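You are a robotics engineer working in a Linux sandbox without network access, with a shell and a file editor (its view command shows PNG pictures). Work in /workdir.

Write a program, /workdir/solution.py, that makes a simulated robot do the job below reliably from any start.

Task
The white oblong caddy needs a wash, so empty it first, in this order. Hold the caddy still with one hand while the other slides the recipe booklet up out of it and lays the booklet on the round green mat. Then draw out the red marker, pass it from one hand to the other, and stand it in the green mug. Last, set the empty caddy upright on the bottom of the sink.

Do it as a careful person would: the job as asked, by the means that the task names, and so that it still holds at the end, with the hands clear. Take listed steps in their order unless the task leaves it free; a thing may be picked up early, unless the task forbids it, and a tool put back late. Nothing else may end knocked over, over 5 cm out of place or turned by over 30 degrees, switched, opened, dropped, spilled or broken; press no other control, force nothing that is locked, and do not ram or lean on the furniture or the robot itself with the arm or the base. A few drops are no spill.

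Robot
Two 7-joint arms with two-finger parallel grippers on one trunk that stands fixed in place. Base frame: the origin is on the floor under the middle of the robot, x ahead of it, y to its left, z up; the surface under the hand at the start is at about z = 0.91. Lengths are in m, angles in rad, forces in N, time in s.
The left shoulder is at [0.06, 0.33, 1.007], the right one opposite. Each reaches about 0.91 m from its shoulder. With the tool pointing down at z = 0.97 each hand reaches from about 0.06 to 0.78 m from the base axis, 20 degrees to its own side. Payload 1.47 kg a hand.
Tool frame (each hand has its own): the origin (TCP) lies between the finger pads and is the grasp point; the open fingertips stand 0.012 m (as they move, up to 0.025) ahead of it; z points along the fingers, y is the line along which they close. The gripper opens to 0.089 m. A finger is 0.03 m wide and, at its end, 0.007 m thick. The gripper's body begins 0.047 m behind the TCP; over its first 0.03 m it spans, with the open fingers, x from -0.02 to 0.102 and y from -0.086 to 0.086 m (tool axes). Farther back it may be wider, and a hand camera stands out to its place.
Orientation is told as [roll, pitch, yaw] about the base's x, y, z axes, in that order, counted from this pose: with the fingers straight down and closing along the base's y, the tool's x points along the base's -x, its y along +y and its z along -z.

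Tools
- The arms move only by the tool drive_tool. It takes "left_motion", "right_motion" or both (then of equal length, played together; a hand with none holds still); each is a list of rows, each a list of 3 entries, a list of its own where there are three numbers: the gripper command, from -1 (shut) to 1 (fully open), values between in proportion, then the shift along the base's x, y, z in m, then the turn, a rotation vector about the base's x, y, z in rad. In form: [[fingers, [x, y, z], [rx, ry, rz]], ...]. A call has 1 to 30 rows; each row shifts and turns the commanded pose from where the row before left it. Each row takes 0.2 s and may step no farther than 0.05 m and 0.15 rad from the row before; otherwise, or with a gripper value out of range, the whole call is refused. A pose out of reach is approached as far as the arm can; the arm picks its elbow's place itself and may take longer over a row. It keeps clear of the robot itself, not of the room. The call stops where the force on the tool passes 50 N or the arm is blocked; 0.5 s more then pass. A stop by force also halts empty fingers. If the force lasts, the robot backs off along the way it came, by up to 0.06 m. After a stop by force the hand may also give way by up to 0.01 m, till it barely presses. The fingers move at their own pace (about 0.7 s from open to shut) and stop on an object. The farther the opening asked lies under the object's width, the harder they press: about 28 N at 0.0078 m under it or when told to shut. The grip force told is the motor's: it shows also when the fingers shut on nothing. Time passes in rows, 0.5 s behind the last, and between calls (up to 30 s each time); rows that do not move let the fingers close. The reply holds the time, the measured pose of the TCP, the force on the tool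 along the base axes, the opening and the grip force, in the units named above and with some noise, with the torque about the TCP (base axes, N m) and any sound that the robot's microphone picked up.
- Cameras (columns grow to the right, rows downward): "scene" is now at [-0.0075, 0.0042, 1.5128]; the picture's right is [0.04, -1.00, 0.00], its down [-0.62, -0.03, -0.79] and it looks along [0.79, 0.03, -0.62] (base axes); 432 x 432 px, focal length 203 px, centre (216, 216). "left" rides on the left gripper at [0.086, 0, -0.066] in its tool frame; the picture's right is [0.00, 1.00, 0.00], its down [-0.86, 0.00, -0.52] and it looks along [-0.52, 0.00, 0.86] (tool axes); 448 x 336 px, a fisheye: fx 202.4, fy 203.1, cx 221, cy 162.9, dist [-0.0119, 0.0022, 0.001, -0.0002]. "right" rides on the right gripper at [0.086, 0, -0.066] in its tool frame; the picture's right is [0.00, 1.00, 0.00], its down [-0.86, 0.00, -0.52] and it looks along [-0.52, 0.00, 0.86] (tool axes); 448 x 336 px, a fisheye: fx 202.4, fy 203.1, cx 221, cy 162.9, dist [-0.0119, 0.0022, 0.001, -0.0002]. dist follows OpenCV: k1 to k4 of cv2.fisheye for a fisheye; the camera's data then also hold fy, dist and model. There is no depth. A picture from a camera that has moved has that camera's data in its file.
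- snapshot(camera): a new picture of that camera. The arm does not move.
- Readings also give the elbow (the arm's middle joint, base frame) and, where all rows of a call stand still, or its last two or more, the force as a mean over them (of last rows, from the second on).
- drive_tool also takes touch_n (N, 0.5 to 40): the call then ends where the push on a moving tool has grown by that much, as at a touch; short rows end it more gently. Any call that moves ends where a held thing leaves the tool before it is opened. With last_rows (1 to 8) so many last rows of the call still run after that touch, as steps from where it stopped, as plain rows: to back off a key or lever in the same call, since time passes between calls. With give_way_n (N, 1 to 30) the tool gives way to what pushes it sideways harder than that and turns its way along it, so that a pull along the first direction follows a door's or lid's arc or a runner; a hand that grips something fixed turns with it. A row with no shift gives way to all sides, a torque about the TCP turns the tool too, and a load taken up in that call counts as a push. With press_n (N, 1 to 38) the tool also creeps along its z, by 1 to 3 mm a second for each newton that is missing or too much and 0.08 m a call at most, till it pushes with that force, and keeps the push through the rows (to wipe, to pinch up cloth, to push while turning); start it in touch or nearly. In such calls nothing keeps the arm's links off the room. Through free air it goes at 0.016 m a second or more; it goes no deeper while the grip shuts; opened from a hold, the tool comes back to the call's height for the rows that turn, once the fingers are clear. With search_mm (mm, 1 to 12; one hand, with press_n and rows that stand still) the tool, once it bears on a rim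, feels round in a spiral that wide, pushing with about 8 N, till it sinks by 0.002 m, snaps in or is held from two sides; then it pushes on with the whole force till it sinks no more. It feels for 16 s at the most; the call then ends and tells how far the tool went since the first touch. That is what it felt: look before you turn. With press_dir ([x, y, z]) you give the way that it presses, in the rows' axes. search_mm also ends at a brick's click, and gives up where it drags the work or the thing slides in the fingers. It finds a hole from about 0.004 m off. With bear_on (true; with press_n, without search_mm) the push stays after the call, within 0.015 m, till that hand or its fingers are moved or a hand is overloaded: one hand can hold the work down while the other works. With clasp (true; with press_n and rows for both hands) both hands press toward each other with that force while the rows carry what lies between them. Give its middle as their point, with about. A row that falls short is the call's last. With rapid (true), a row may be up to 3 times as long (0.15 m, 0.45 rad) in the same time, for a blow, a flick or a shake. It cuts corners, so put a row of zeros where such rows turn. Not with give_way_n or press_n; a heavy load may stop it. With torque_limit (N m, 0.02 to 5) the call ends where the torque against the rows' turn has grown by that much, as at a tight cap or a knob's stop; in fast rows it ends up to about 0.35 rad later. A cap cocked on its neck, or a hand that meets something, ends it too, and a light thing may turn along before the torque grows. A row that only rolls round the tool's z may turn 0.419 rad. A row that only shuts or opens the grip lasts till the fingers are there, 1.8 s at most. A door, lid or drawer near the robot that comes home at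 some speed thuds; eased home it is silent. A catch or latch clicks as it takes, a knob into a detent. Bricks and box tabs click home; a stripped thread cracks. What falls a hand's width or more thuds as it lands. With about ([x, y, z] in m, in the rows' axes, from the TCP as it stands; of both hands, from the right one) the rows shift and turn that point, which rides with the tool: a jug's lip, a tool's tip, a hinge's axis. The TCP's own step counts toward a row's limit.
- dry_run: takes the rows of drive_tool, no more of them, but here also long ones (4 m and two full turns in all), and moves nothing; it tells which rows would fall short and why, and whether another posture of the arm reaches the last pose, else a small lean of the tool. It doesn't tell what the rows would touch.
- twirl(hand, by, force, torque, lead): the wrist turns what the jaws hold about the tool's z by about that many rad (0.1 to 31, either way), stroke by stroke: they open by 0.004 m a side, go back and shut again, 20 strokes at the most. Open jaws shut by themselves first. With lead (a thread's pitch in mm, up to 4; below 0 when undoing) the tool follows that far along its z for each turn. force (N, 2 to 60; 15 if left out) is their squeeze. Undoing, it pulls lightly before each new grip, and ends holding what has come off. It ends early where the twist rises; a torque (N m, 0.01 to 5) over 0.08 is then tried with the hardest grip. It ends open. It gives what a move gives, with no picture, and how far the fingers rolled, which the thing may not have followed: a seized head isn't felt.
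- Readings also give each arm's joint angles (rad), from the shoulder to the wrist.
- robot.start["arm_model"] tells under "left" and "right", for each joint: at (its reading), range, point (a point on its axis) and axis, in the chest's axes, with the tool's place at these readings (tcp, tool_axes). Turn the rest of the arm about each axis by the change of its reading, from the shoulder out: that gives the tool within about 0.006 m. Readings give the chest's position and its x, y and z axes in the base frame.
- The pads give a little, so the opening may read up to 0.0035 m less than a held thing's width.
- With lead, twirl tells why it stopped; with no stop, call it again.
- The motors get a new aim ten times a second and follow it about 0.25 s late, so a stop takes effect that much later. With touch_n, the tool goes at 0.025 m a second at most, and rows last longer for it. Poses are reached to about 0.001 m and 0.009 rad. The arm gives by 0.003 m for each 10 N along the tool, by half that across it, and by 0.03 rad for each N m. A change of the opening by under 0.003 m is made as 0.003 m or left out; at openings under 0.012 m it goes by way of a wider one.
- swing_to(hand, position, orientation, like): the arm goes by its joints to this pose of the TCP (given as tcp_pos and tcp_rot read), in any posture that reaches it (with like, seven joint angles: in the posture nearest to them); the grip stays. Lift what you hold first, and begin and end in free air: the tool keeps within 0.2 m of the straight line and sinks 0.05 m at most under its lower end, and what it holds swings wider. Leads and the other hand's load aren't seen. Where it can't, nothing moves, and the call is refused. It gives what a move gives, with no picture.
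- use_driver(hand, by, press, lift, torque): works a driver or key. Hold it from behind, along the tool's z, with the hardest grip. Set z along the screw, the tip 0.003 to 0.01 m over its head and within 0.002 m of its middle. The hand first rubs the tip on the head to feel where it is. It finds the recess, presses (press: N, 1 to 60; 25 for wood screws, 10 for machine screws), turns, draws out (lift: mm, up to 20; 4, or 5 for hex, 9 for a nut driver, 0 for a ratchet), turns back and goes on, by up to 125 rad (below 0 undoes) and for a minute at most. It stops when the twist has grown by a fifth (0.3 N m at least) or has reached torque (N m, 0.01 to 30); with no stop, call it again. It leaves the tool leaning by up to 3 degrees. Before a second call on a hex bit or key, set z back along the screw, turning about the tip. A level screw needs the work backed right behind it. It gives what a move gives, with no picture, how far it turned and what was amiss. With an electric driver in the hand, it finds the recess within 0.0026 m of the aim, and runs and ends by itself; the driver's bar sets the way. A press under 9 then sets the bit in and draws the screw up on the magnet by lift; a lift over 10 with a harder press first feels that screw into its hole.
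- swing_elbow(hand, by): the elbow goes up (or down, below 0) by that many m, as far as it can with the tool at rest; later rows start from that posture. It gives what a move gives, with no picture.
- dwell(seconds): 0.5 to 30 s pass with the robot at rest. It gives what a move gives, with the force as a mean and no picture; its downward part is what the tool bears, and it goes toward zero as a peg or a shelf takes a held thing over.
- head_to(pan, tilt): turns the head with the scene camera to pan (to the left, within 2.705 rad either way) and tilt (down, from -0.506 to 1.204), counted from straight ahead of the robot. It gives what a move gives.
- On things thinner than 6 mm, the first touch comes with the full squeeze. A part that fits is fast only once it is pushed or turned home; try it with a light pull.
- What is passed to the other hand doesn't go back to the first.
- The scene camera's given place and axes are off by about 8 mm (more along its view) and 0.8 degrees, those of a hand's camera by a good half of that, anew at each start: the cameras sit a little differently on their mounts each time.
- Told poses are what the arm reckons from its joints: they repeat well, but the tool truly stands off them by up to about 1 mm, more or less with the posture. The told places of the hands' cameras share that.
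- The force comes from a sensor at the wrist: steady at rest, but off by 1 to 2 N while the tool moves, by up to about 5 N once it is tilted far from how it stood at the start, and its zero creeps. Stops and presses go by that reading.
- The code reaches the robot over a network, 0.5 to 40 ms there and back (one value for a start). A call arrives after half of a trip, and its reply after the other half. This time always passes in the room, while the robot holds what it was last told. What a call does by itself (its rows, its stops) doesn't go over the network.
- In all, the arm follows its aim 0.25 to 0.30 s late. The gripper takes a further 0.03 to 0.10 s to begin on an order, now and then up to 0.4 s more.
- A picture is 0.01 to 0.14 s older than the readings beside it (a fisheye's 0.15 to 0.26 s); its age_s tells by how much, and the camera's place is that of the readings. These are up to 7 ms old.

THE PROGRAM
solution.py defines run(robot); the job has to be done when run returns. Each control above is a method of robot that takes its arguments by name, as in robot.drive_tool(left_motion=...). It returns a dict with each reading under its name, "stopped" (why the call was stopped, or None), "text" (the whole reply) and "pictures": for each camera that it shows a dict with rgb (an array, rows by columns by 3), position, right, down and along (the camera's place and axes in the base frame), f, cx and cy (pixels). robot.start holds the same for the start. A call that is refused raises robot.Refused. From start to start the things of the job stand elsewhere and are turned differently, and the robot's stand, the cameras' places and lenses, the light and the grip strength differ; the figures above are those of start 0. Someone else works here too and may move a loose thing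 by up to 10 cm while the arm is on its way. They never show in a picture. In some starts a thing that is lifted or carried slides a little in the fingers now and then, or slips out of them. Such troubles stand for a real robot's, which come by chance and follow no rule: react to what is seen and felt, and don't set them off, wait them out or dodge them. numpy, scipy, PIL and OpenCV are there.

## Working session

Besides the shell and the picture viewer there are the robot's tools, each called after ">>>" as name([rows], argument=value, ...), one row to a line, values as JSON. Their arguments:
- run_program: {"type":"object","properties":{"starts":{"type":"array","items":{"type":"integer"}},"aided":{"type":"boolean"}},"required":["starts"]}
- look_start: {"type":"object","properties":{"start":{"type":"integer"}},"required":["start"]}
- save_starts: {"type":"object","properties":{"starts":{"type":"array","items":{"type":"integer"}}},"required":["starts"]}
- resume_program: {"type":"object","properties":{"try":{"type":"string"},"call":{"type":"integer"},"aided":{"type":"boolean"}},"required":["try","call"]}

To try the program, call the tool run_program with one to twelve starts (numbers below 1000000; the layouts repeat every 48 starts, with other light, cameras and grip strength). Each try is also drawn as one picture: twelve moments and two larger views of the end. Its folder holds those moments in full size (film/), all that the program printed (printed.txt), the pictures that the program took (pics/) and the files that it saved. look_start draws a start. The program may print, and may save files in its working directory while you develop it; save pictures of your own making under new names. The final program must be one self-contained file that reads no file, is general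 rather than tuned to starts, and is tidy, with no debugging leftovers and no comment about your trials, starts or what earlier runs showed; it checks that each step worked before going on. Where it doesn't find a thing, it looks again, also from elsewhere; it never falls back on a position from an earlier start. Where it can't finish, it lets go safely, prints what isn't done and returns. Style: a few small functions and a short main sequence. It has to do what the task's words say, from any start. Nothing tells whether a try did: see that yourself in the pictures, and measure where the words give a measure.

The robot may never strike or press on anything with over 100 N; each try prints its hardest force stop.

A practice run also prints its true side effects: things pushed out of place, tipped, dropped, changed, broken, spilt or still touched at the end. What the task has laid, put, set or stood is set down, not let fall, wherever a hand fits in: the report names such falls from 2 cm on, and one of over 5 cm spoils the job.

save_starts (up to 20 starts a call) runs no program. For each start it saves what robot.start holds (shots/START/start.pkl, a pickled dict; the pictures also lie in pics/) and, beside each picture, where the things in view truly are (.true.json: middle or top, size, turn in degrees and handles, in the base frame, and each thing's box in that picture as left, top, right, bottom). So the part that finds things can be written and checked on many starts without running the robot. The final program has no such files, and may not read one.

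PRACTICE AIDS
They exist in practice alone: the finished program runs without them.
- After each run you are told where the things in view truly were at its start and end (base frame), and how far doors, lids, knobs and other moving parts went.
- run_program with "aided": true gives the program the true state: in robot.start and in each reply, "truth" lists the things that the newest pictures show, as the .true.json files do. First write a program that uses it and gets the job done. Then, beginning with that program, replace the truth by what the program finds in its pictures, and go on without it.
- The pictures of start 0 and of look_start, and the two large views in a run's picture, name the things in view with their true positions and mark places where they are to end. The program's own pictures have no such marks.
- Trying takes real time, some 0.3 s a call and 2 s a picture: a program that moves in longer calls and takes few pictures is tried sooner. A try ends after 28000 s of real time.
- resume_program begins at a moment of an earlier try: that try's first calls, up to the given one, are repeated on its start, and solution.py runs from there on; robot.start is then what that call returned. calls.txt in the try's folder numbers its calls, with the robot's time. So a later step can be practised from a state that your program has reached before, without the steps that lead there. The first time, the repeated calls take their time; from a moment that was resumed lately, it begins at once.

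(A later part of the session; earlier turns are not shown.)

```bash
cd /workdir && ls -la . src src_v1 && wc -l src/* && cat build.sh && cat src/a_head.py src/b_geom.py src/c_things.py
```

```text
.:
total 97780
drwxr-xr-x 10 agent agent     4096 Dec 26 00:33 .
drwxr-xr-x 22 root  root      4096 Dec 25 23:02 ..
drwxr-xr-x  2 agent agent     4096 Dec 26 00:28 __pycache__
-rw-r--r--  1 agent agent    54560 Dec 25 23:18 all.pkl
-rwxr-xr-x  1 agent agent      202 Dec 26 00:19 build.sh
-rw-r--r--  1 agent agent 99876581 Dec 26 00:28 cases.pkl
-rw-r--r--  1 agent agent      832 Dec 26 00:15 col0.py
-rw-r--r--  1 agent agent     1111 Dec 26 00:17 col1.py
-rw-r--r--  1 agent agent      799 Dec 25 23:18 crop.py
-rw-r--r--  1 agent agent     2243 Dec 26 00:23 data.py
-rw-r--r--  1 agent agent     1974 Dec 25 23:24 dev.py
-rw-r--r--  1 agent agent      111 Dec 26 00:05 ed.py
-rw-r--r--  1 agent agent       95 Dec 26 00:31 f0.txt
-rw-r--r--  1 agent agent       86 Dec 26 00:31 f1.txt
-rw-r--r--  1 agent agent     2046 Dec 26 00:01 fake.py
-rwxr-xr-x  1 agent agent      407 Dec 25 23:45 fakeall.sh
-rw-r--r--  1 agent agent      886 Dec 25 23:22 kin0.py
-rw-r--r--  1 agent agent     1422 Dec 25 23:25 kin1.py
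-rw-r--r--  1 agent agent     1031 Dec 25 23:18 lay.py
-rw-r--r--  1 agent agent      740 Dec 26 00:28 mk.py
-rw-r--r--  1 agent agent      484 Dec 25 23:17 mont.py
-rw-r--r--  1 agent agent     2517 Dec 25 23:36 off1.py
drwxr-xr-x  2 agent agent     4096 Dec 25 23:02 pics
drwxr-xr-x 19 agent agent     4096 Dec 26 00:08 runs
drwxr-xr-x 50 agent agent     4096 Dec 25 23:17 shots
-rw-r--r--  1 agent agent      539 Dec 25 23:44 show.py
-rw-r--r--  1 agent agent    49132 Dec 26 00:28 solution.py
drwxr-xr-x  2 agent agent     4096 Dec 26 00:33 src
drwxr-xr-x  2 agent agent     4096 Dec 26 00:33 src_v1
drwxr-xr-x  3 agent agent     4096 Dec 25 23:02 start0
-rw-r--r--  1 agent agent      218 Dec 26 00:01 sum.sh
-rw-r--r--  1 agent agent      867 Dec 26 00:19 t0.py
-rw-r--r--  1 agent agent      779 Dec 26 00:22 t1.py
-rw-r--r--  1 agent agent      868 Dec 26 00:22 t2.py
-rw-r--r--  1 agent agent     1297 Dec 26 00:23 t3.py
-rw-r--r--  1 agent agent      657 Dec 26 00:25 t4.py
-rw-r--r--  1 agent agent      841 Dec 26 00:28 t5.py
drwxr-xr-x  2 agent agent     4096 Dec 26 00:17 v

src:
total 88
drwxr-xr-x  2 agent agent  4096 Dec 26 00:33 .
drwxr-xr-x 10 agent agent  4096 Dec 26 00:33 ..
-rw-r--r--  1 agent agent   727 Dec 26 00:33 a_head.py
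-rw-r--r--  1 agent agent  1573 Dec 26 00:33 b_geom.py
-rw-r--r--  1 agent agent  2748 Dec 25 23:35 c_things.py
-rw-r--r--  1 agent agent  5579 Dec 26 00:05 d_arm.py
-rw-r--r--  1 agent agent  5162 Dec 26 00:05 e_plan.py
-rw-r--r--  1 agent agent  4038 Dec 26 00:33 f_ways.py
-rw-r--r--  1 agent agent 10105 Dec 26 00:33 g_see.py
-rw-r--r--  1 agent agent  1456 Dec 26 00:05 g_truth.py
-rw-r--r--  1 agent agent  7501 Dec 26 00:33 h_find.py
-rw-r--r--  1 agent agent  2792 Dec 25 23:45 h_job.py
-rw-r--r--  1 agent agent 12906 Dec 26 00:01 i_steps.py
-rw-r--r--  1 agent agent  2553 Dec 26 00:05 z_dbg.py

src_v1:
total 84
drwxr-xr-x  2 agent agent  4096 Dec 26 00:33 .
drwxr-xr-x 10 agent agent  4096 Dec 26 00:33 ..
-rw-r--r--  1 agent agent   695 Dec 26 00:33 a_head.py
-rw-r--r--  1 agent agent  1404 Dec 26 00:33 b_geom.py
-rw-r--r--  1 agent agent  2748 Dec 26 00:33 c_things.py
-rw-r--r--  1 agent agent  5579 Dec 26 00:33 d_arm.py
-rw-r--r--  1 agent agent  5162 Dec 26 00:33 e_plan.py
-rw-r--r--  1 agent agent  4147 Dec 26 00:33 f_ways.py
-rw-r--r--  1 agent agent  9690 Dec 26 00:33 g_see.py
-rw-r--r--  1 agent agent  1456 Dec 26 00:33 g_truth.py
-rw-r--r--  1 agent agent  2792 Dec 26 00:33 h_job.py
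-rw-r--r--  1 agent agent 12906 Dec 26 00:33 i_steps.py
-rw-r--r--  1 agent agent  2553 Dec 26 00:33 z_dbg.py
   24 src/a_head.py
   61 src/b_geom.py
   64 src/c_things.py
  103 src/d_arm.py
  107 src/e_plan.py
   77 src/f_ways.py
  188 src/g_see.py
   25 src/g_truth.py
  151 src/h_find.py
   65 src/h_job.py
  297 src/i_steps.py
   41 src/z_dbg.py
 1203 total
#!/bin/bash
cd /workdir/src
cat a_head.py b_geom.py c_things.py d_arm.py e_plan.py f_ways.py g_see.py ${1:-g_truth.py} h_job.py i_steps.py z_dbg.py > ../solution.py
python3 -m py_compile ../solution.py
"""Empty the caddy (booklet onto the mat, marker into the mug) and set it in the sink.

Things are found by fitting their known shapes to the pictures. Each move is picked from many
ways of doing it by rehearsing them on a model of the arms and of what has been seen.
Poses are 4 x 4 matrices in the base frame; most helpers also take stacks of them.
"""
from collections import namedtuple
from contextlib import suppress
from itertools import product

import cv2
import numpy as np
from scipy.spatial.distance import cdist
from scipy.spatial.transform import Rotation


class Trouble(Exception):
    """A step could not be done."""


class OutOfReach(Trouble):
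    """No free way leads to any of the poses that would do."""


# ---------------------------------------------------------------- poses

X, Y, Z = np.eye(3)
HERE = np.eye(4)
inv = np.linalg.inv


def shift(*xyz):
    pose = np.eye(4)
    pose[:3, 3] = np.hstack(xyz)
    return pose


def up(distance):
    return shift(0, 0, distance)


def back(distance):
    return shift(0, 0, -distance)


def turn(axis, degrees):
    pose = np.eye(4)
    pose[:3, :3] = Rotation.from_rotvec(np.radians(degrees) * np.asarray(axis)).as_matrix()
    return pose


def aimed(z, y, at):
    """The frame at a point whose z axis is z and whose y axis is nearest to y."""
    x = np.cross(y, z)
    axes = np.column_stack([x, np.cross(z, x), z])
    pose = shift(at)
    pose[:3, :3] = axes / np.linalg.norm(axes, axis=0)
    return pose


def placed(pose, points):
    return np.asarray(points) @ pose[..., :3, :3].swapaxes(-1, -2) + pose[..., None, :3, 3]


def step_between(a, b):
    """The shift and the rotation vector, in base axes, that lead from pose a to pose b."""
    spin = Rotation.from_matrix(b[..., :3, :3] @ a[..., :3, :3].swapaxes(-1, -2)).as_rotvec()
    return np.concatenate([b[..., :3, 3] - a[..., :3, 3], spin], -1)


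def stepped(pose, step):
    out = np.broadcast_to(pose, step.shape[:-1] + (4, 4)).copy()
    out[..., :3, :3] = Rotation.from_rotvec(step[..., 3:]).as_matrix() @ pose[..., :3, :3]
    out[..., :3, 3] += step[..., :3]
    return out


def grid(*axes):
    return np.array(list(product(*axes)), float)


def with_radius(points, radius):
    return np.column_stack([points, np.broadcast_to(radius, len(points))])


# ---------------------------------------------------------------- the things' shapes

TOP, SINK_FLOOR = 0.91, 0.74
CADDY = np.array([0.165, 0.058, 0.094])       # frame: under its middle, y toward the booklet
BOOKLET = np.array([0.105, 0.006, 0.205])     # frame: at its middle
MARKER_LENGTH, CAP_RADIUS = 0.134, 0.0075     # frame: on the cap's end, z toward the tail
MUG_RADIUS, MUG_HEIGHT, MUG_FLOOR = 0.039, 0.095, 0.007
MAT_RADIUS, MAT_HEIGHT = 0.0895, 0.006
BOWL = np.array([0.346, 0.436])               # the sink's frame lies over its middle
BOOKLET_IN_CADDY = shift(-0.012, 0.024, 0.107) @ turn(X, -11)
MARKER_IN_CADDY = shift(0.0708, -0.0147, 0.1228) @ turn(Y, 212)

BALLS = {
    "caddy": with_radius(grid(np.linspace(-0.075, 0.075, 5), (-0.021, 0.021), (0.008, 0.086)), 0.009),
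    "booklet": with_radius(grid(np.linspace(-0.05, 0.05, 4), [0], np.linspace(-0.1, 0.1, 7)), 0.004),
    "marker": with_radius(grid([0], [0], np.linspace(0.007, 0.127, 9)), CAP_RADIUS),
}


# An obstacle is a function that gives the distance of points from it.

def block(pose, size):
    into, half = inv(pose), np.asarray(size) / 2
    return lambda p: np.linalg.norm(np.maximum(abs(placed(into, p)) - half, 0), axis=-1)


def tube(pose, inner, outer, height):
    def distance(p):
        x, y, z = (p - pose[:3, 3]).T
        across = abs(np.hypot(x, y) - (inner + outer) / 2) - (outer - inner) / 2
        return np.hypot(np.maximum(across, 0), np.maximum(z - height, 0))
    return distance


def balls(spheres):
    return lambda p: (cdist(p, spheres[:, :3]) - spheres[:, 3]).min(1)


def room(sink):
    """The counter with the sink's bowl, the wall, the tap and the robot's own trunk."""
    def counter(p):
        inside = (BOWL / 2 - 0.01 - abs(p[:, :2] - sink[:2, 3])).min(1)
        beside = np.hypot(np.maximum(inside, 0), np.maximum(p[:, 2] - TOP, 0))
        return np.minimum(beside, p[:, 2] - SINK_FLOOR)
    return [counter, lambda p: sink[0, 3] + 0.29 - p[:, 0],
            block(sink @ shift(0.15, 0, 0.295), (0.27, 0.05, 0.17)),
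            block(sink @ shift(0.24, -0.025, 0.1), (0.09, 0.16, 0.22)),
            block(shift(-0.04, 0, 1.2), (0.12, 0.12, 1.0))]


def obstacle(name, pose):
    if name == "mug":
        body = tube(pose, MUG_RADIUS - 0.005, MUG_RADIUS + 0.001, MUG_HEIGHT)
        handle = tube(pose, MUG_RADIUS, 2 * MUG_RADIUS, MUG_HEIGHT - 0.008)
        return lambda p: np.minimum(body(p), handle(p))
    if name == "mat":
        return tube(pose, -MAT_RADIUS, MAT_RADIUS, MAT_HEIGHT)
    if name == "caddy":
        return block(pose @ shift(0, 0, CADDY[2] / 2), CADDY)
    if name == "booklet":
        return block(pose, BOOKLET)
    return balls(with_radius(placed(pose, BALLS[name][:, :3]), CAP_RADIUS))
```

```bash
cd /workdir && cat src/d_arm.py src/e_plan.py
```

```text
# ---------------------------------------------------------------- the arms' model

OPEN = 0.089
NO_LOAD = np.zeros((0, 4))
HAND_BODY = np.vstack([
    with_radius(grid((-0.006, 0.016), np.linspace(-0.04, 0.04, 5), [-0.061]), 0.016),
    with_radius(grid([0.003], (-0.022, 0.022), [-0.09]), 0.037),
    with_radius(grid([0], (-0.012, 0.012), (-0.125, -0.16)), 0.041),
    with_radius(grid([0], [0], (-0.21, -0.255)), 0.045),
    [[0.093, 0, -0.078, 0.024], [0.06, 0, -0.1, 0.013]]])


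def tip_ahead(width):
    """How far the fingertips stand ahead of the TCP; they swing on links."""
    return np.sqrt(0.055 ** 2 - (width / 2 - 0.009) ** 2) - 0.030


def hand_balls(width):
    """Balls (x, y, z, radius) that fill the hand, in the tool frame."""
    half, tip = width / 2, tip_ahead(width)
    pad = grid((-0.011, 0, 0.011), [half + 0.0045], tip - np.array([0.004, 0.017, 0.031]))
    link = np.linspace([0, half + 0.013, tip - 0.045], [0, 0.053 + 0.56 * half, -0.04 - half / 2], 3)
    finger = np.vstack([with_radius(pad, 0.005), with_radius(link, 0.012)])
    return np.vstack([finger, finger * [1, -1, 1, 1], HAND_BODY])


def dread(gap, scale):
    """A cost that grows as a gap closes, and is infinite once it has."""
    return np.where(gap > 0, (scale / (np.maximum(gap, 0) + scale / 3)) ** 2, np.inf)


class Arm:
    """Kinematics and outline of one arm; q is a stack of joint angles."""
    RADII = np.array([0.07, 0.07, 0.085, 0.065, 0.06, 0.06, 0.06, 0.06, 0.048, 0.048, 0.05])

    def __init__(self, side, start):
        model, chest = start["arm_model"][side], shift(start["chest position"])
        chest[:3, :3] = np.transpose(start["chest axes"])
        self.side, self.zero, self.limits = side, np.array(model["at"]), np.array(model["range"])
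        self.points = placed(chest, model["point"])
        axes = np.array(model["axis"]) @ chest[:3, :3].T
        self.axes = axes / np.linalg.norm(axes, axis=1, keepdims=True)
        self.tool = chest @ aimed(model["tool_axes"][2], model["tool_axes"][1], model["tcp"])
        self.twists = np.zeros((7, 4, 4))
        self.twists[:, :3, :3] = np.cross(np.eye(3), self.axes[:, None])
        self.twists[:, :3, 3] = np.cross(self.points, self.axes)
        self.opening, self.load = OPEN, NO_LOAD
        self.read(start)

    def read(self, reply):
        self.q = np.array(reply[self.side + "_joint angles"])
        self.width = reply[self.side + "_width"]
        self.pose = shift(reply[self.side + "_tcp_pos"])
        self.pose[:3, :3] = Rotation.from_euler("xyz", reply[self.side + "_tcp_rot"]).as_matrix() * [-1, 1, -1]

    def chain(self, q):
        """Points on the joints' axes, the axes, and the tool's pose."""
        angle = (q - self.zero)[..., None, None]
        links = np.eye(4) + np.sin(angle) * self.twists + (1 - np.cos(angle)) * (self.twists @ self.twists)
        for j in range(1, 7):
            links[:, j] = links[:, j - 1] @ links[:, j]
        points = (links[..., :3, :3] @ self.points[..., None])[..., 0] + links[..., :3, 3]
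        return points, (links[..., :3, :3] @ self.axes[..., None])[..., 0], links[:, 6] @ self.tool

    def toward(self, q, goal, rounds=2, damping=1e-5):
        """Least joint motion toward the goal poses, as the robot makes it, and what is left to go."""
        for _ in range(rounds):
            points, axes, tool = self.chain(q)
            jacobian = np.concatenate([np.cross(axes, tool[:, None, :3, 3] - points), axes], 2)
            error = step_between(tool, goal)
            normal = jacobian.swapaxes(1, 2) @ jacobian + damping * np.eye(6)
            change = (jacobian @ np.linalg.solve(normal, error[..., None]))[..., 0]
            q = q + change / np.maximum(1, abs(change).max(1, keepdims=True) / 0.5)
        return q, np.linalg.norm(error, axis=1)

    def outline(self, q, width, load=NO_LOAD):
        """Centres and radii of the balls that fill the arm, the hand and what it holds."""
        points, axes, tool = self.chain(q)
        shoulder, elbow, wrist = points[:, 1], points[:, 3], points[:, 4]
        forearm = axes[:, 4] * np.sum((elbow - wrist) * axes[:, 4], 1, keepdims=True)
        links = [shoulder + t * (elbow - shoulder) for t in (0.4, 0.7, 1)]
        links += [wrist + t * forearm for t in (0.9, 0.72, 0.54, 0.36, 0.2)]
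        links += [wrist + t * axes[:, 5] for t in (-0.04, 0.04, 0)]
        hand = np.vstack([hand_balls(width), load])
        return (np.concatenate([np.stack(links, 1), placed(tool, hand[:, :3])], 1),
                np.concatenate([self.RADII, hand[:, 3]]))

    def spheres(self, q=None, width=None):
        centres, radii = self.outline((self.q if q is None else q)[None], width or self.width, self.load)
        return with_radius(centres[0], radii)

    def strain(self, q, width, load, obstacles, margin):
        """Cost of postures: nearness to obstacles, to itself, to joint ends and to full stretch."""
        centres, radii = self.outline(q, width, load)
        flat, links = centres.reshape(-1, 3), len(self.RADII)
        padded = radii + 0.008 * (np.arange(len(radii)) < links)
        cost = sum(dread((o(flat).reshape(len(q), -1) - padded).min(1) - margin, 0.012) for o in obstacles)
        own = np.linalg.norm(centres[:, links:, None] - centres[:, None, :6], axis=-1)
        cost += dread((own - radii[links:, None] - radii[:6]).min((1, 2)), 0.012)
        cost += dread(np.minimum(q - self.limits[:, 0], self.limits[:, 1] - q) - 0.1, 0.15).sum(1)
        return cost + dread(q[:, 3] - 0.6, 0.15) + 60 * np.maximum(1.22 - centres[:, 2, 2], 0) ** 2


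# ---------------------------------------------------------------- planning

# One straight piece of a move, for each way of doing it: end poses, opening, load and obstacles.
Leg = namedtuple("Leg", "poses width load obstacles")
SEEDS = grid([0], [0], [0], [1.6], (-1.3, 0, 1.3), [1.3], (-2, 0, 2))


def follow(arm, q, poses, leg, margin, grace=0):
    """Rehearse paths (steps x ways of poses) from postures q; give their costs and end postures.

    The first steps of grace may be spent on getting out of a tight spot.
    """
    q, cost = q.copy(), np.zeros(len(q))
    for k, goal in enumerate(poses):
        live = np.flatnonzero(np.isfinite(cost))
        if not len(live):
            break
        moved, miss = arm.toward(q[live], goal[live], 3)
        strain = arm.strain(moved, leg.width, leg.load, leg.obstacles, margin)
        strain = np.minimum(strain, 10 + 5 * k) if k < grace else strain
        strain[(miss > 0.004) | (abs(moved - q[live]).max(1) > 0.6)] = np.inf
        q[live], cost[live] = moved, np.maximum(cost[live], strain)
    return cost, q


def rehearse(arm, q, legs, ways):
    """Cost of running through the legs from postures q, and the postures after each leg."""
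    total, postures, here = np.zeros(len(q)), [], legs[0].poses[ways]
    for leg in legs:
        live = np.flatnonzero(np.isfinite(total))
        q = q.copy()
        if len(live):
            step = step_between(here[live], leg.poses[ways[live]])
            count = int(np.linalg.norm(step[:, :3], axis=1).max() / 0.02) + 1
            poses = [stepped(here[live], step * (k + 1) / count) for k in range(count)]
            cost, q[live] = follow(arm, q[live], poses, leg, 0.001)
            total[live] += cost
        here = leg.poses[ways]
        postures.append(q)
    return total, np.stack(postures, 1)


def rank(arm, legs, bias=0):
    """The ways that can be done, best first: their indices, costs and postures."""
    goals = legs[0].poses
    near = np.linalg.norm(placed(goals, [[0, 0, -0.247]])[:, 0] - arm.points[1], axis=1) < 0.72
    ways = np.repeat(np.flatnonzero(near), len(SEEDS) + 1)
    if not len(ways):
        return ways, np.zeros(0), np.zeros((0, len(legs), 7))
    q = np.tile(np.vstack([arm.q, SEEDS]), (near.sum(), 1))
    heading = goals[ways, :3, 3] - 0.2 * goals[ways, :3, 2] - arm.points[1]
    q[:, 0] = np.arctan2(heading[:, 1], heading[:, 0]) * arm.axes[0, 2]
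    q[::len(SEEDS) + 1] = arm.q
    q, miss = arm.toward(q, goals[ways], 16, 1e-3)
    q = (q + np.pi) % (2 * np.pi) - np.pi
    keep = np.flatnonzero(miss < 0.01)
    keep = keep[np.unique(np.column_stack([ways, np.round(q[:, 4:] / 1.2)])[keep], axis=0, return_index=True)[1]]
    cost, postures = rehearse(arm, q[keep], legs, ways[keep])
    cost += np.broadcast_to(bias, len(goals))[ways[keep]]
    order = np.argsort(cost)[:np.isfinite(cost).sum()]
    return ways[keep][order], cost[order], postures[order]


def routes(arm, goals, rng):
    """Joint paths (steps x routes) from the present posture to the goals, arching up at random."""
    ends = [np.broadcast_to(arm.q, goals.shape), goals]
    wild = rng.uniform(0, 1, (len(goals), 1)) ** 2
    bends = []
    for q in ends:
        rise = np.zeros((len(q), 6))
        rise[:, :3] = wild * rng.normal([-0.1, 0, 0.2], 0.12, (len(q), 3))
        lifted = arm.toward(q, stepped(arm.chain(q)[2], rise), 2, 1e-2)[0]
        bends.append(lifted + wild * rng.normal(0, 0.25, q.shape))
    t = np.linspace(0, 1, 37)[1:, None, None]
    return (1 - t) ** 3 * ends[0] + 3 * t * (1 - t) * ((1 - t) * bends[0] + t * bends[1]) + t ** 3 * ends[1]


def plan(arm, legs, rng, bias=0, outlook=None):
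    """Choose a way and a free path to its first pose. outlook(way, postures) prices what follows."""
    ways, cost, postures = rank(arm, legs, bias)
    extra = np.broadcast_to(bias, len(legs[0].poses)).astype(float)
    if outlook:
        firsts = np.sort(np.unique(ways, return_index=True)[1])[:30]
        later = np.full(len(extra), np.inf)
        later[ways[firsts]] = [outlook(ways[k], postures[k]) for k in firsts]
        cost, extra = cost + later[ways], extra + later
    cost = cost + 0.3 * np.linalg.norm(postures[:, 0] - arm.q, axis=1)
    order = np.argsort(cost)[:np.isfinite(cost).sum()]
    best, result = np.inf, None
    tight = np.isinf(arm.strain(arm.q[None], *legs[0][1:], 0.008)[0])
    for attempt in range(4 if len(order) else 0):
        picks = np.resize(order[:12 * (attempt + 1)], 144)
        joints = routes(arm, postures[picks, 0], rng)
        poses = np.array([arm.chain(q)[2] for q in joints])
        poses[-1] = legs[0].poses[ways[picks]]
        total, q = follow(arm, np.tile(arm.q, (len(picks), 1)), poses, legs[0], 0.006, 6 * tight)
        total += 0.3 * np.linalg.norm(np.diff(joints, axis=0), axis=2).sum(0) + extra[ways[picks]]
        live = np.flatnonzero(np.isfinite(total))
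        total[live] += rehearse(arm, q[live], legs, ways[picks[live]])[0]
        k = np.argmin(total)
        if total[k] < best:
            best, result = total[k], (ways[picks[k]], poses[:, k], total[k])
        if best < cost[order[0]] + 3:
            break
    return result
```

```bash
cd /workdir && cat src/f_ways.py src/h_job.py src/z_dbg.py
```

```text
# ---------------------------------------------------------------- ways to grip and to set down

def both_rolls(grips):
    return np.array([grip @ turn(Z, roll) for grip in grips for roll in (0, 180)])


def slanted(lean, x, z):
    """A grip at (x, 0, z) that closes along y and comes from above, leaning toward +x."""
    return shift(x, 0, z) @ turn(Y, 180 + lean)


def on_marker(about, depth, lean, tip):
    """A grip whose axis crosses the marker at a depth under the cap's end, this far ahead of the TCP."""
    return turn(Z, about) @ up(depth) @ turn(Y, lean) @ back(tip)


def booklet_in_slot(lean, y=0.005, z=0.006):
    return shift(-0.012, y, z) @ turn(X, -lean) @ up(BOOKLET[2] / 2)


HOLDS = both_rolls(slanted(end * lean, end * 0.062, z)
                   for end, lean, z in product((1, -1), range(10, 75, 8), (0.06, 0.08)))
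DRAGS = both_rolls(shift(end * 0.073, 0, 0.075) @ turn(Z, skew) @ turn(Y, 180 + end * lean)
                   for end, lean, skew in product((1, -1), range(10, 75, 16), range(-24, 25, 12)))
CARRIES = both_rolls(slanted(lean, 0.0005 * lean, 0.075) for lean in range(-45, 46, 15))
BOOKLET_GRIPS = both_rolls(
    [slanted(lean, x, 0.092) for lean, x in product(range(-30, 31, 15), (-0.03, 0, 0.03))]
    + [slanted(side * lean, side * 0.04, 0.08) for side, lean in product((1, -1), range(45, 91, 15))])
CAP_GRIPS = both_rolls(on_marker(about, 0.01 - lean / 15000, lean, 0.014)
                       for about, lean in product(range(0, 360, 30), (15, 35, 55)))


def lay_ways(mat, held):
    """Tool poses that stand the held booklet's far edge on the mat, so that it will lie centred."""
    reach = placed(held, grid(*np.outer(BOOKLET / 2, (-1, 1))))[:, 2].max()
    poses = [mat @ turn(Z, heading) @ shift(reach - held[2, 3], 0, MAT_HEIGHT) @ turn(Y, 90 + pitch)
             @ turn(Z, roll) @ shift(-held[0, 3], 0, -reach)
             for heading, pitch, roll in product(range(0, 360, 15), (40, 46), (90, -90))]
    return np.array(poses), reach


def let_down(standing, reach, opening, share=1.0):
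    """The tool's pose when the booklet's near edge has ridden the lower finger that share of the way down."""
    along, across = standing[:3, 2], standing[:3, 1] * np.sign(standing[2, 1])
    foot, level = standing[:3, 3] + reach * along, along * [1, 1, 0] / np.hypot(*along[:2])
    lowest = TOP + MAT_HEIGHT + 0.004 + 0.008 * across[2] - tip_ahead(opening) * along[2]
    first = np.arcsin(-along[2]) - opening / 2 / reach
    angle = first + share * (np.arcsin((lowest - foot[2]) / reach) - first)
    pose = standing.copy()
    pose[:3, 3] = foot + reach * (np.sin(angle) * Z - np.cos(angle) * level) + across * opening / 2
    return pose


def mug_ways(mug, held):
    """Tool poses that stand the held marker on the mug's floor, its top a little beyond the middle."""
    toward = -np.sign(held[0, 2])
    return np.array([mug @ turn(Z, heading) @ shift(0.004 * toward, 0, MUG_FLOOR + 0.001)
                     @ turn(Y, 180 + lean * toward) @ back(MARKER_LENGTH) @ inv(held)
                     for heading, lean in product(range(0, 360, 15), (-5, 0, 5))])


def sink_spots(sink):
    """Places for the caddy on the sink's floor that leave the drain free."""
    spots = [shift(x, y, SINK_FLOOR - TOP) @ turn(Z, yaw)
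             for x, y, yaw in product((-0.075, -0.045, -0.01), (-0.115, -0.08, 0.08, 0.115), range(0, 360, 15))]
    return np.array([sink @ s for s in spots if block(s, CADDY)(np.array([[0.023, 0, s[2, 3]]]))[0] > 0.05])


def counter_spots(sink, caddy):
    """Places for the caddy that lie wholly on the wood beside the sink."""
    spots = np.array([shift(x, y, TOP) @ turn(Z, yaw) @ shift(-caddy[:3, 3]) @ caddy
                      for x, y, yaw in product(np.arange(0.4, 0.6, 0.04), np.arange(-0.15, 0.1, 0.05),
                                               range(-60, 61, 30))])
    corners = placed(inv(sink) @ spots, grid((-0.083, 0.083), (-0.03, 0.03), [0]))
    return spots[(corners[..., 0].min(1) > -0.28) & (corners[..., 1].max(1) < -0.29)]


# ---------------------------------------------------------------- moving

def rows_along(start, poses, pace):
    """Steps along the poses, in lots of at most 30 that each ease in and out."""
    path = np.concatenate([[start], poses])
    steps = step_between(path[:-1], path[1:])
    effort = np.maximum(np.linalg.norm(steps[:, :3], axis=1) / 0.045, np.linalg.norm(steps[:, 3:], axis=1) / 0.135)
    marks = np.cumsum(np.r_[0, effort / pace + 1e-9])
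    lots = int(marks[-1] / 19) + 1
    t = np.linspace(0, 1, int(1.5 * marks[-1] / lots) + 3)
    for lot in range(lots):
        where = np.interp((lot + t * t * (3 - 2 * t)) * marks[-1] / lots, marks, np.arange(len(path)))
        k = np.minimum(where.astype(int), len(steps) - 1)
        points = stepped(path[k], steps[k] * (where - k)[:, None])
        yield step_between(points[:-1], points[1:])


class Job:
    """The robot, and what is known of the room."""

    def __init__(self, robot):
        self.robot, self.rng = robot, np.random.default_rng(0)
        self.left, self.right = Arm("left", robot.start), Arm("right", robot.start)
        self.sink, self.at = None, {}

    def other(self, arm):
        return self.right if arm is self.left else self.left

    def obstacles(self, arm, *but):
        things = [obstacle(name, pose) for name, pose in self.at.items() if name not in but]
        return room(self.sink) + things + ([balls(self.other(arm).spheres())] if arm else [])

    def send(self, arm, steps, **stops):
        rows = [[2 * arm.opening / OPEN - 1, step[:3].tolist(), step[3:].tolist()] for step in steps]
        reply = self.robot.drive_tool(**{arm.side + "_motion": rows}, **stops)
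        self.left.read(reply)
        self.right.read(reply)
        DBG.sent(self, arm, reply, len(rows), stops)
        return reply["stopped"]

    def drive(self, arm, *poses, pace=1.0, **stops):
        """Lead the tool through the poses; tell why it stopped early, if it did."""
        for steps in rows_along(arm.pose, poses, pace):
            stopped = self.send(arm, steps, **stops)
            if stopped:
                return stopped

    def fingers(self, arm, opening):
        if abs(opening - arm.opening) > 0.001:
            arm.opening = opening
            self.send(arm, np.zeros((1, 6)))

    def travel(self, arm, legs, bias=0, outlook=None):
        """Go to the first pose of the best way through the legs; give that way's index."""
        found = plan(arm, legs, self.rng, bias, outlook)
        if not found:
            raise OutOfReach(f"the {arm.side} arm finds no free way")
        way, path, cost = found
        DBG.note('plan', arm.side, way, round(cost, 1))
        if not len(arm.load):
            arm.opening = legs[0].width
        self.drive(arm, *path)
        return way




import pickle, time
def dprint(*a):
    if DBG.console: print(*a)
    else:
        with open('dbg.txt','a') as f: print(*a,file=f)
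class DBG:
    console = False
    log = []; truth = {}; t = 0; last = None
    def begin(job):
        DBG.t0 = time.time(); DBG.job = job
        DBG.keep(job.robot.start)
    def keep(reply):
        if reply.get("truth"):
            for t in reply["truth"]:
                k = t["name"] + ("_goal" if "top" in t else ""); f = "top" if "top" in t else "centre"
                if k in DBG.truth and np.linalg.norm(np.subtract(t[f], DBG.truth[k][f])) > 0.004 and k[:4] in ("whit", "mug_", "gree"): dprint("   MOVED", k, DBG.truth[k][f], DBG.truth[k].get("yaw"), "->", t[f], t.get("yaw"))
            DBG.truth.update({t["name"] + ("_goal" if "top" in t else ""): t for t in reply["truth"]})
    def sent(job, arm, reply, n, stops):
        DBG.t = reply["time"]; DBG.last = reply; DBG.keep(reply)
        dprint(f"{reply['time']:6.1f} {arm.side[0]} n={n} {stops or ''} p={reply[arm.side+'_tcp_pos']} w={arm.width} F={reply[arm.side+'_wrist_force']} q={np.round(arm.q,2).tolist()}",
              ("STOP " + reply["stopped"]) if reply["stopped"] else "", reply.get("sound", ""))
        extra = [k for k in reply if not k.startswith(("left", "right", "chest", "head")) and k not in ("stopped", "text", "time", "truth", "pictures")]
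        extra = [k for k in extra if not k.startswith('stopped in')]
        if extra: dprint("     extra", {k: reply[k] for k in extra})
    def note(*a): dprint("   #", *a)
    def look(job, tag, cams=("scene", "left", "right")):
        pics = {}; fresh = {}
        for c in cams:
            r = job.robot.snapshot(camera=c); pics[c] = r["pictures"][c]; DBG.keep(r)
            fresh.update({t["name"] + ("_goal" if "top" in t else ""): t for t in r.get("truth", [])})
        DBG.log.append(dict(tag=tag, t=DBG.t, pics=pics, truth=dict(DBG.truth), fresh=fresh, at=dict(job.at), sink=job.sink,
                            arms={a.side: dict(q=a.q, pose=a.pose, width=a.width, held=getattr(a, "held", None), load=a.load) for a in (job.left, job.right)}))
        dprint("   look", len(DBG.log) - 1, tag, {k[:10]: (v["centre"], v.get("yaw"), v.get("tilt")) for k, v in fresh.items() if "centre" in v and k[:3] not in ("tap", "sil")})
    def end(job):
        dprint("real", time.time() - DBG.t0)
        try: DBG.look(job, "end")
        except Exception as e: dprint(e)
        pickle.dump(dict(start=job.robot.start, log=DBG.log), open("log.pkl", "wb"))
    def slid(job): pass
```

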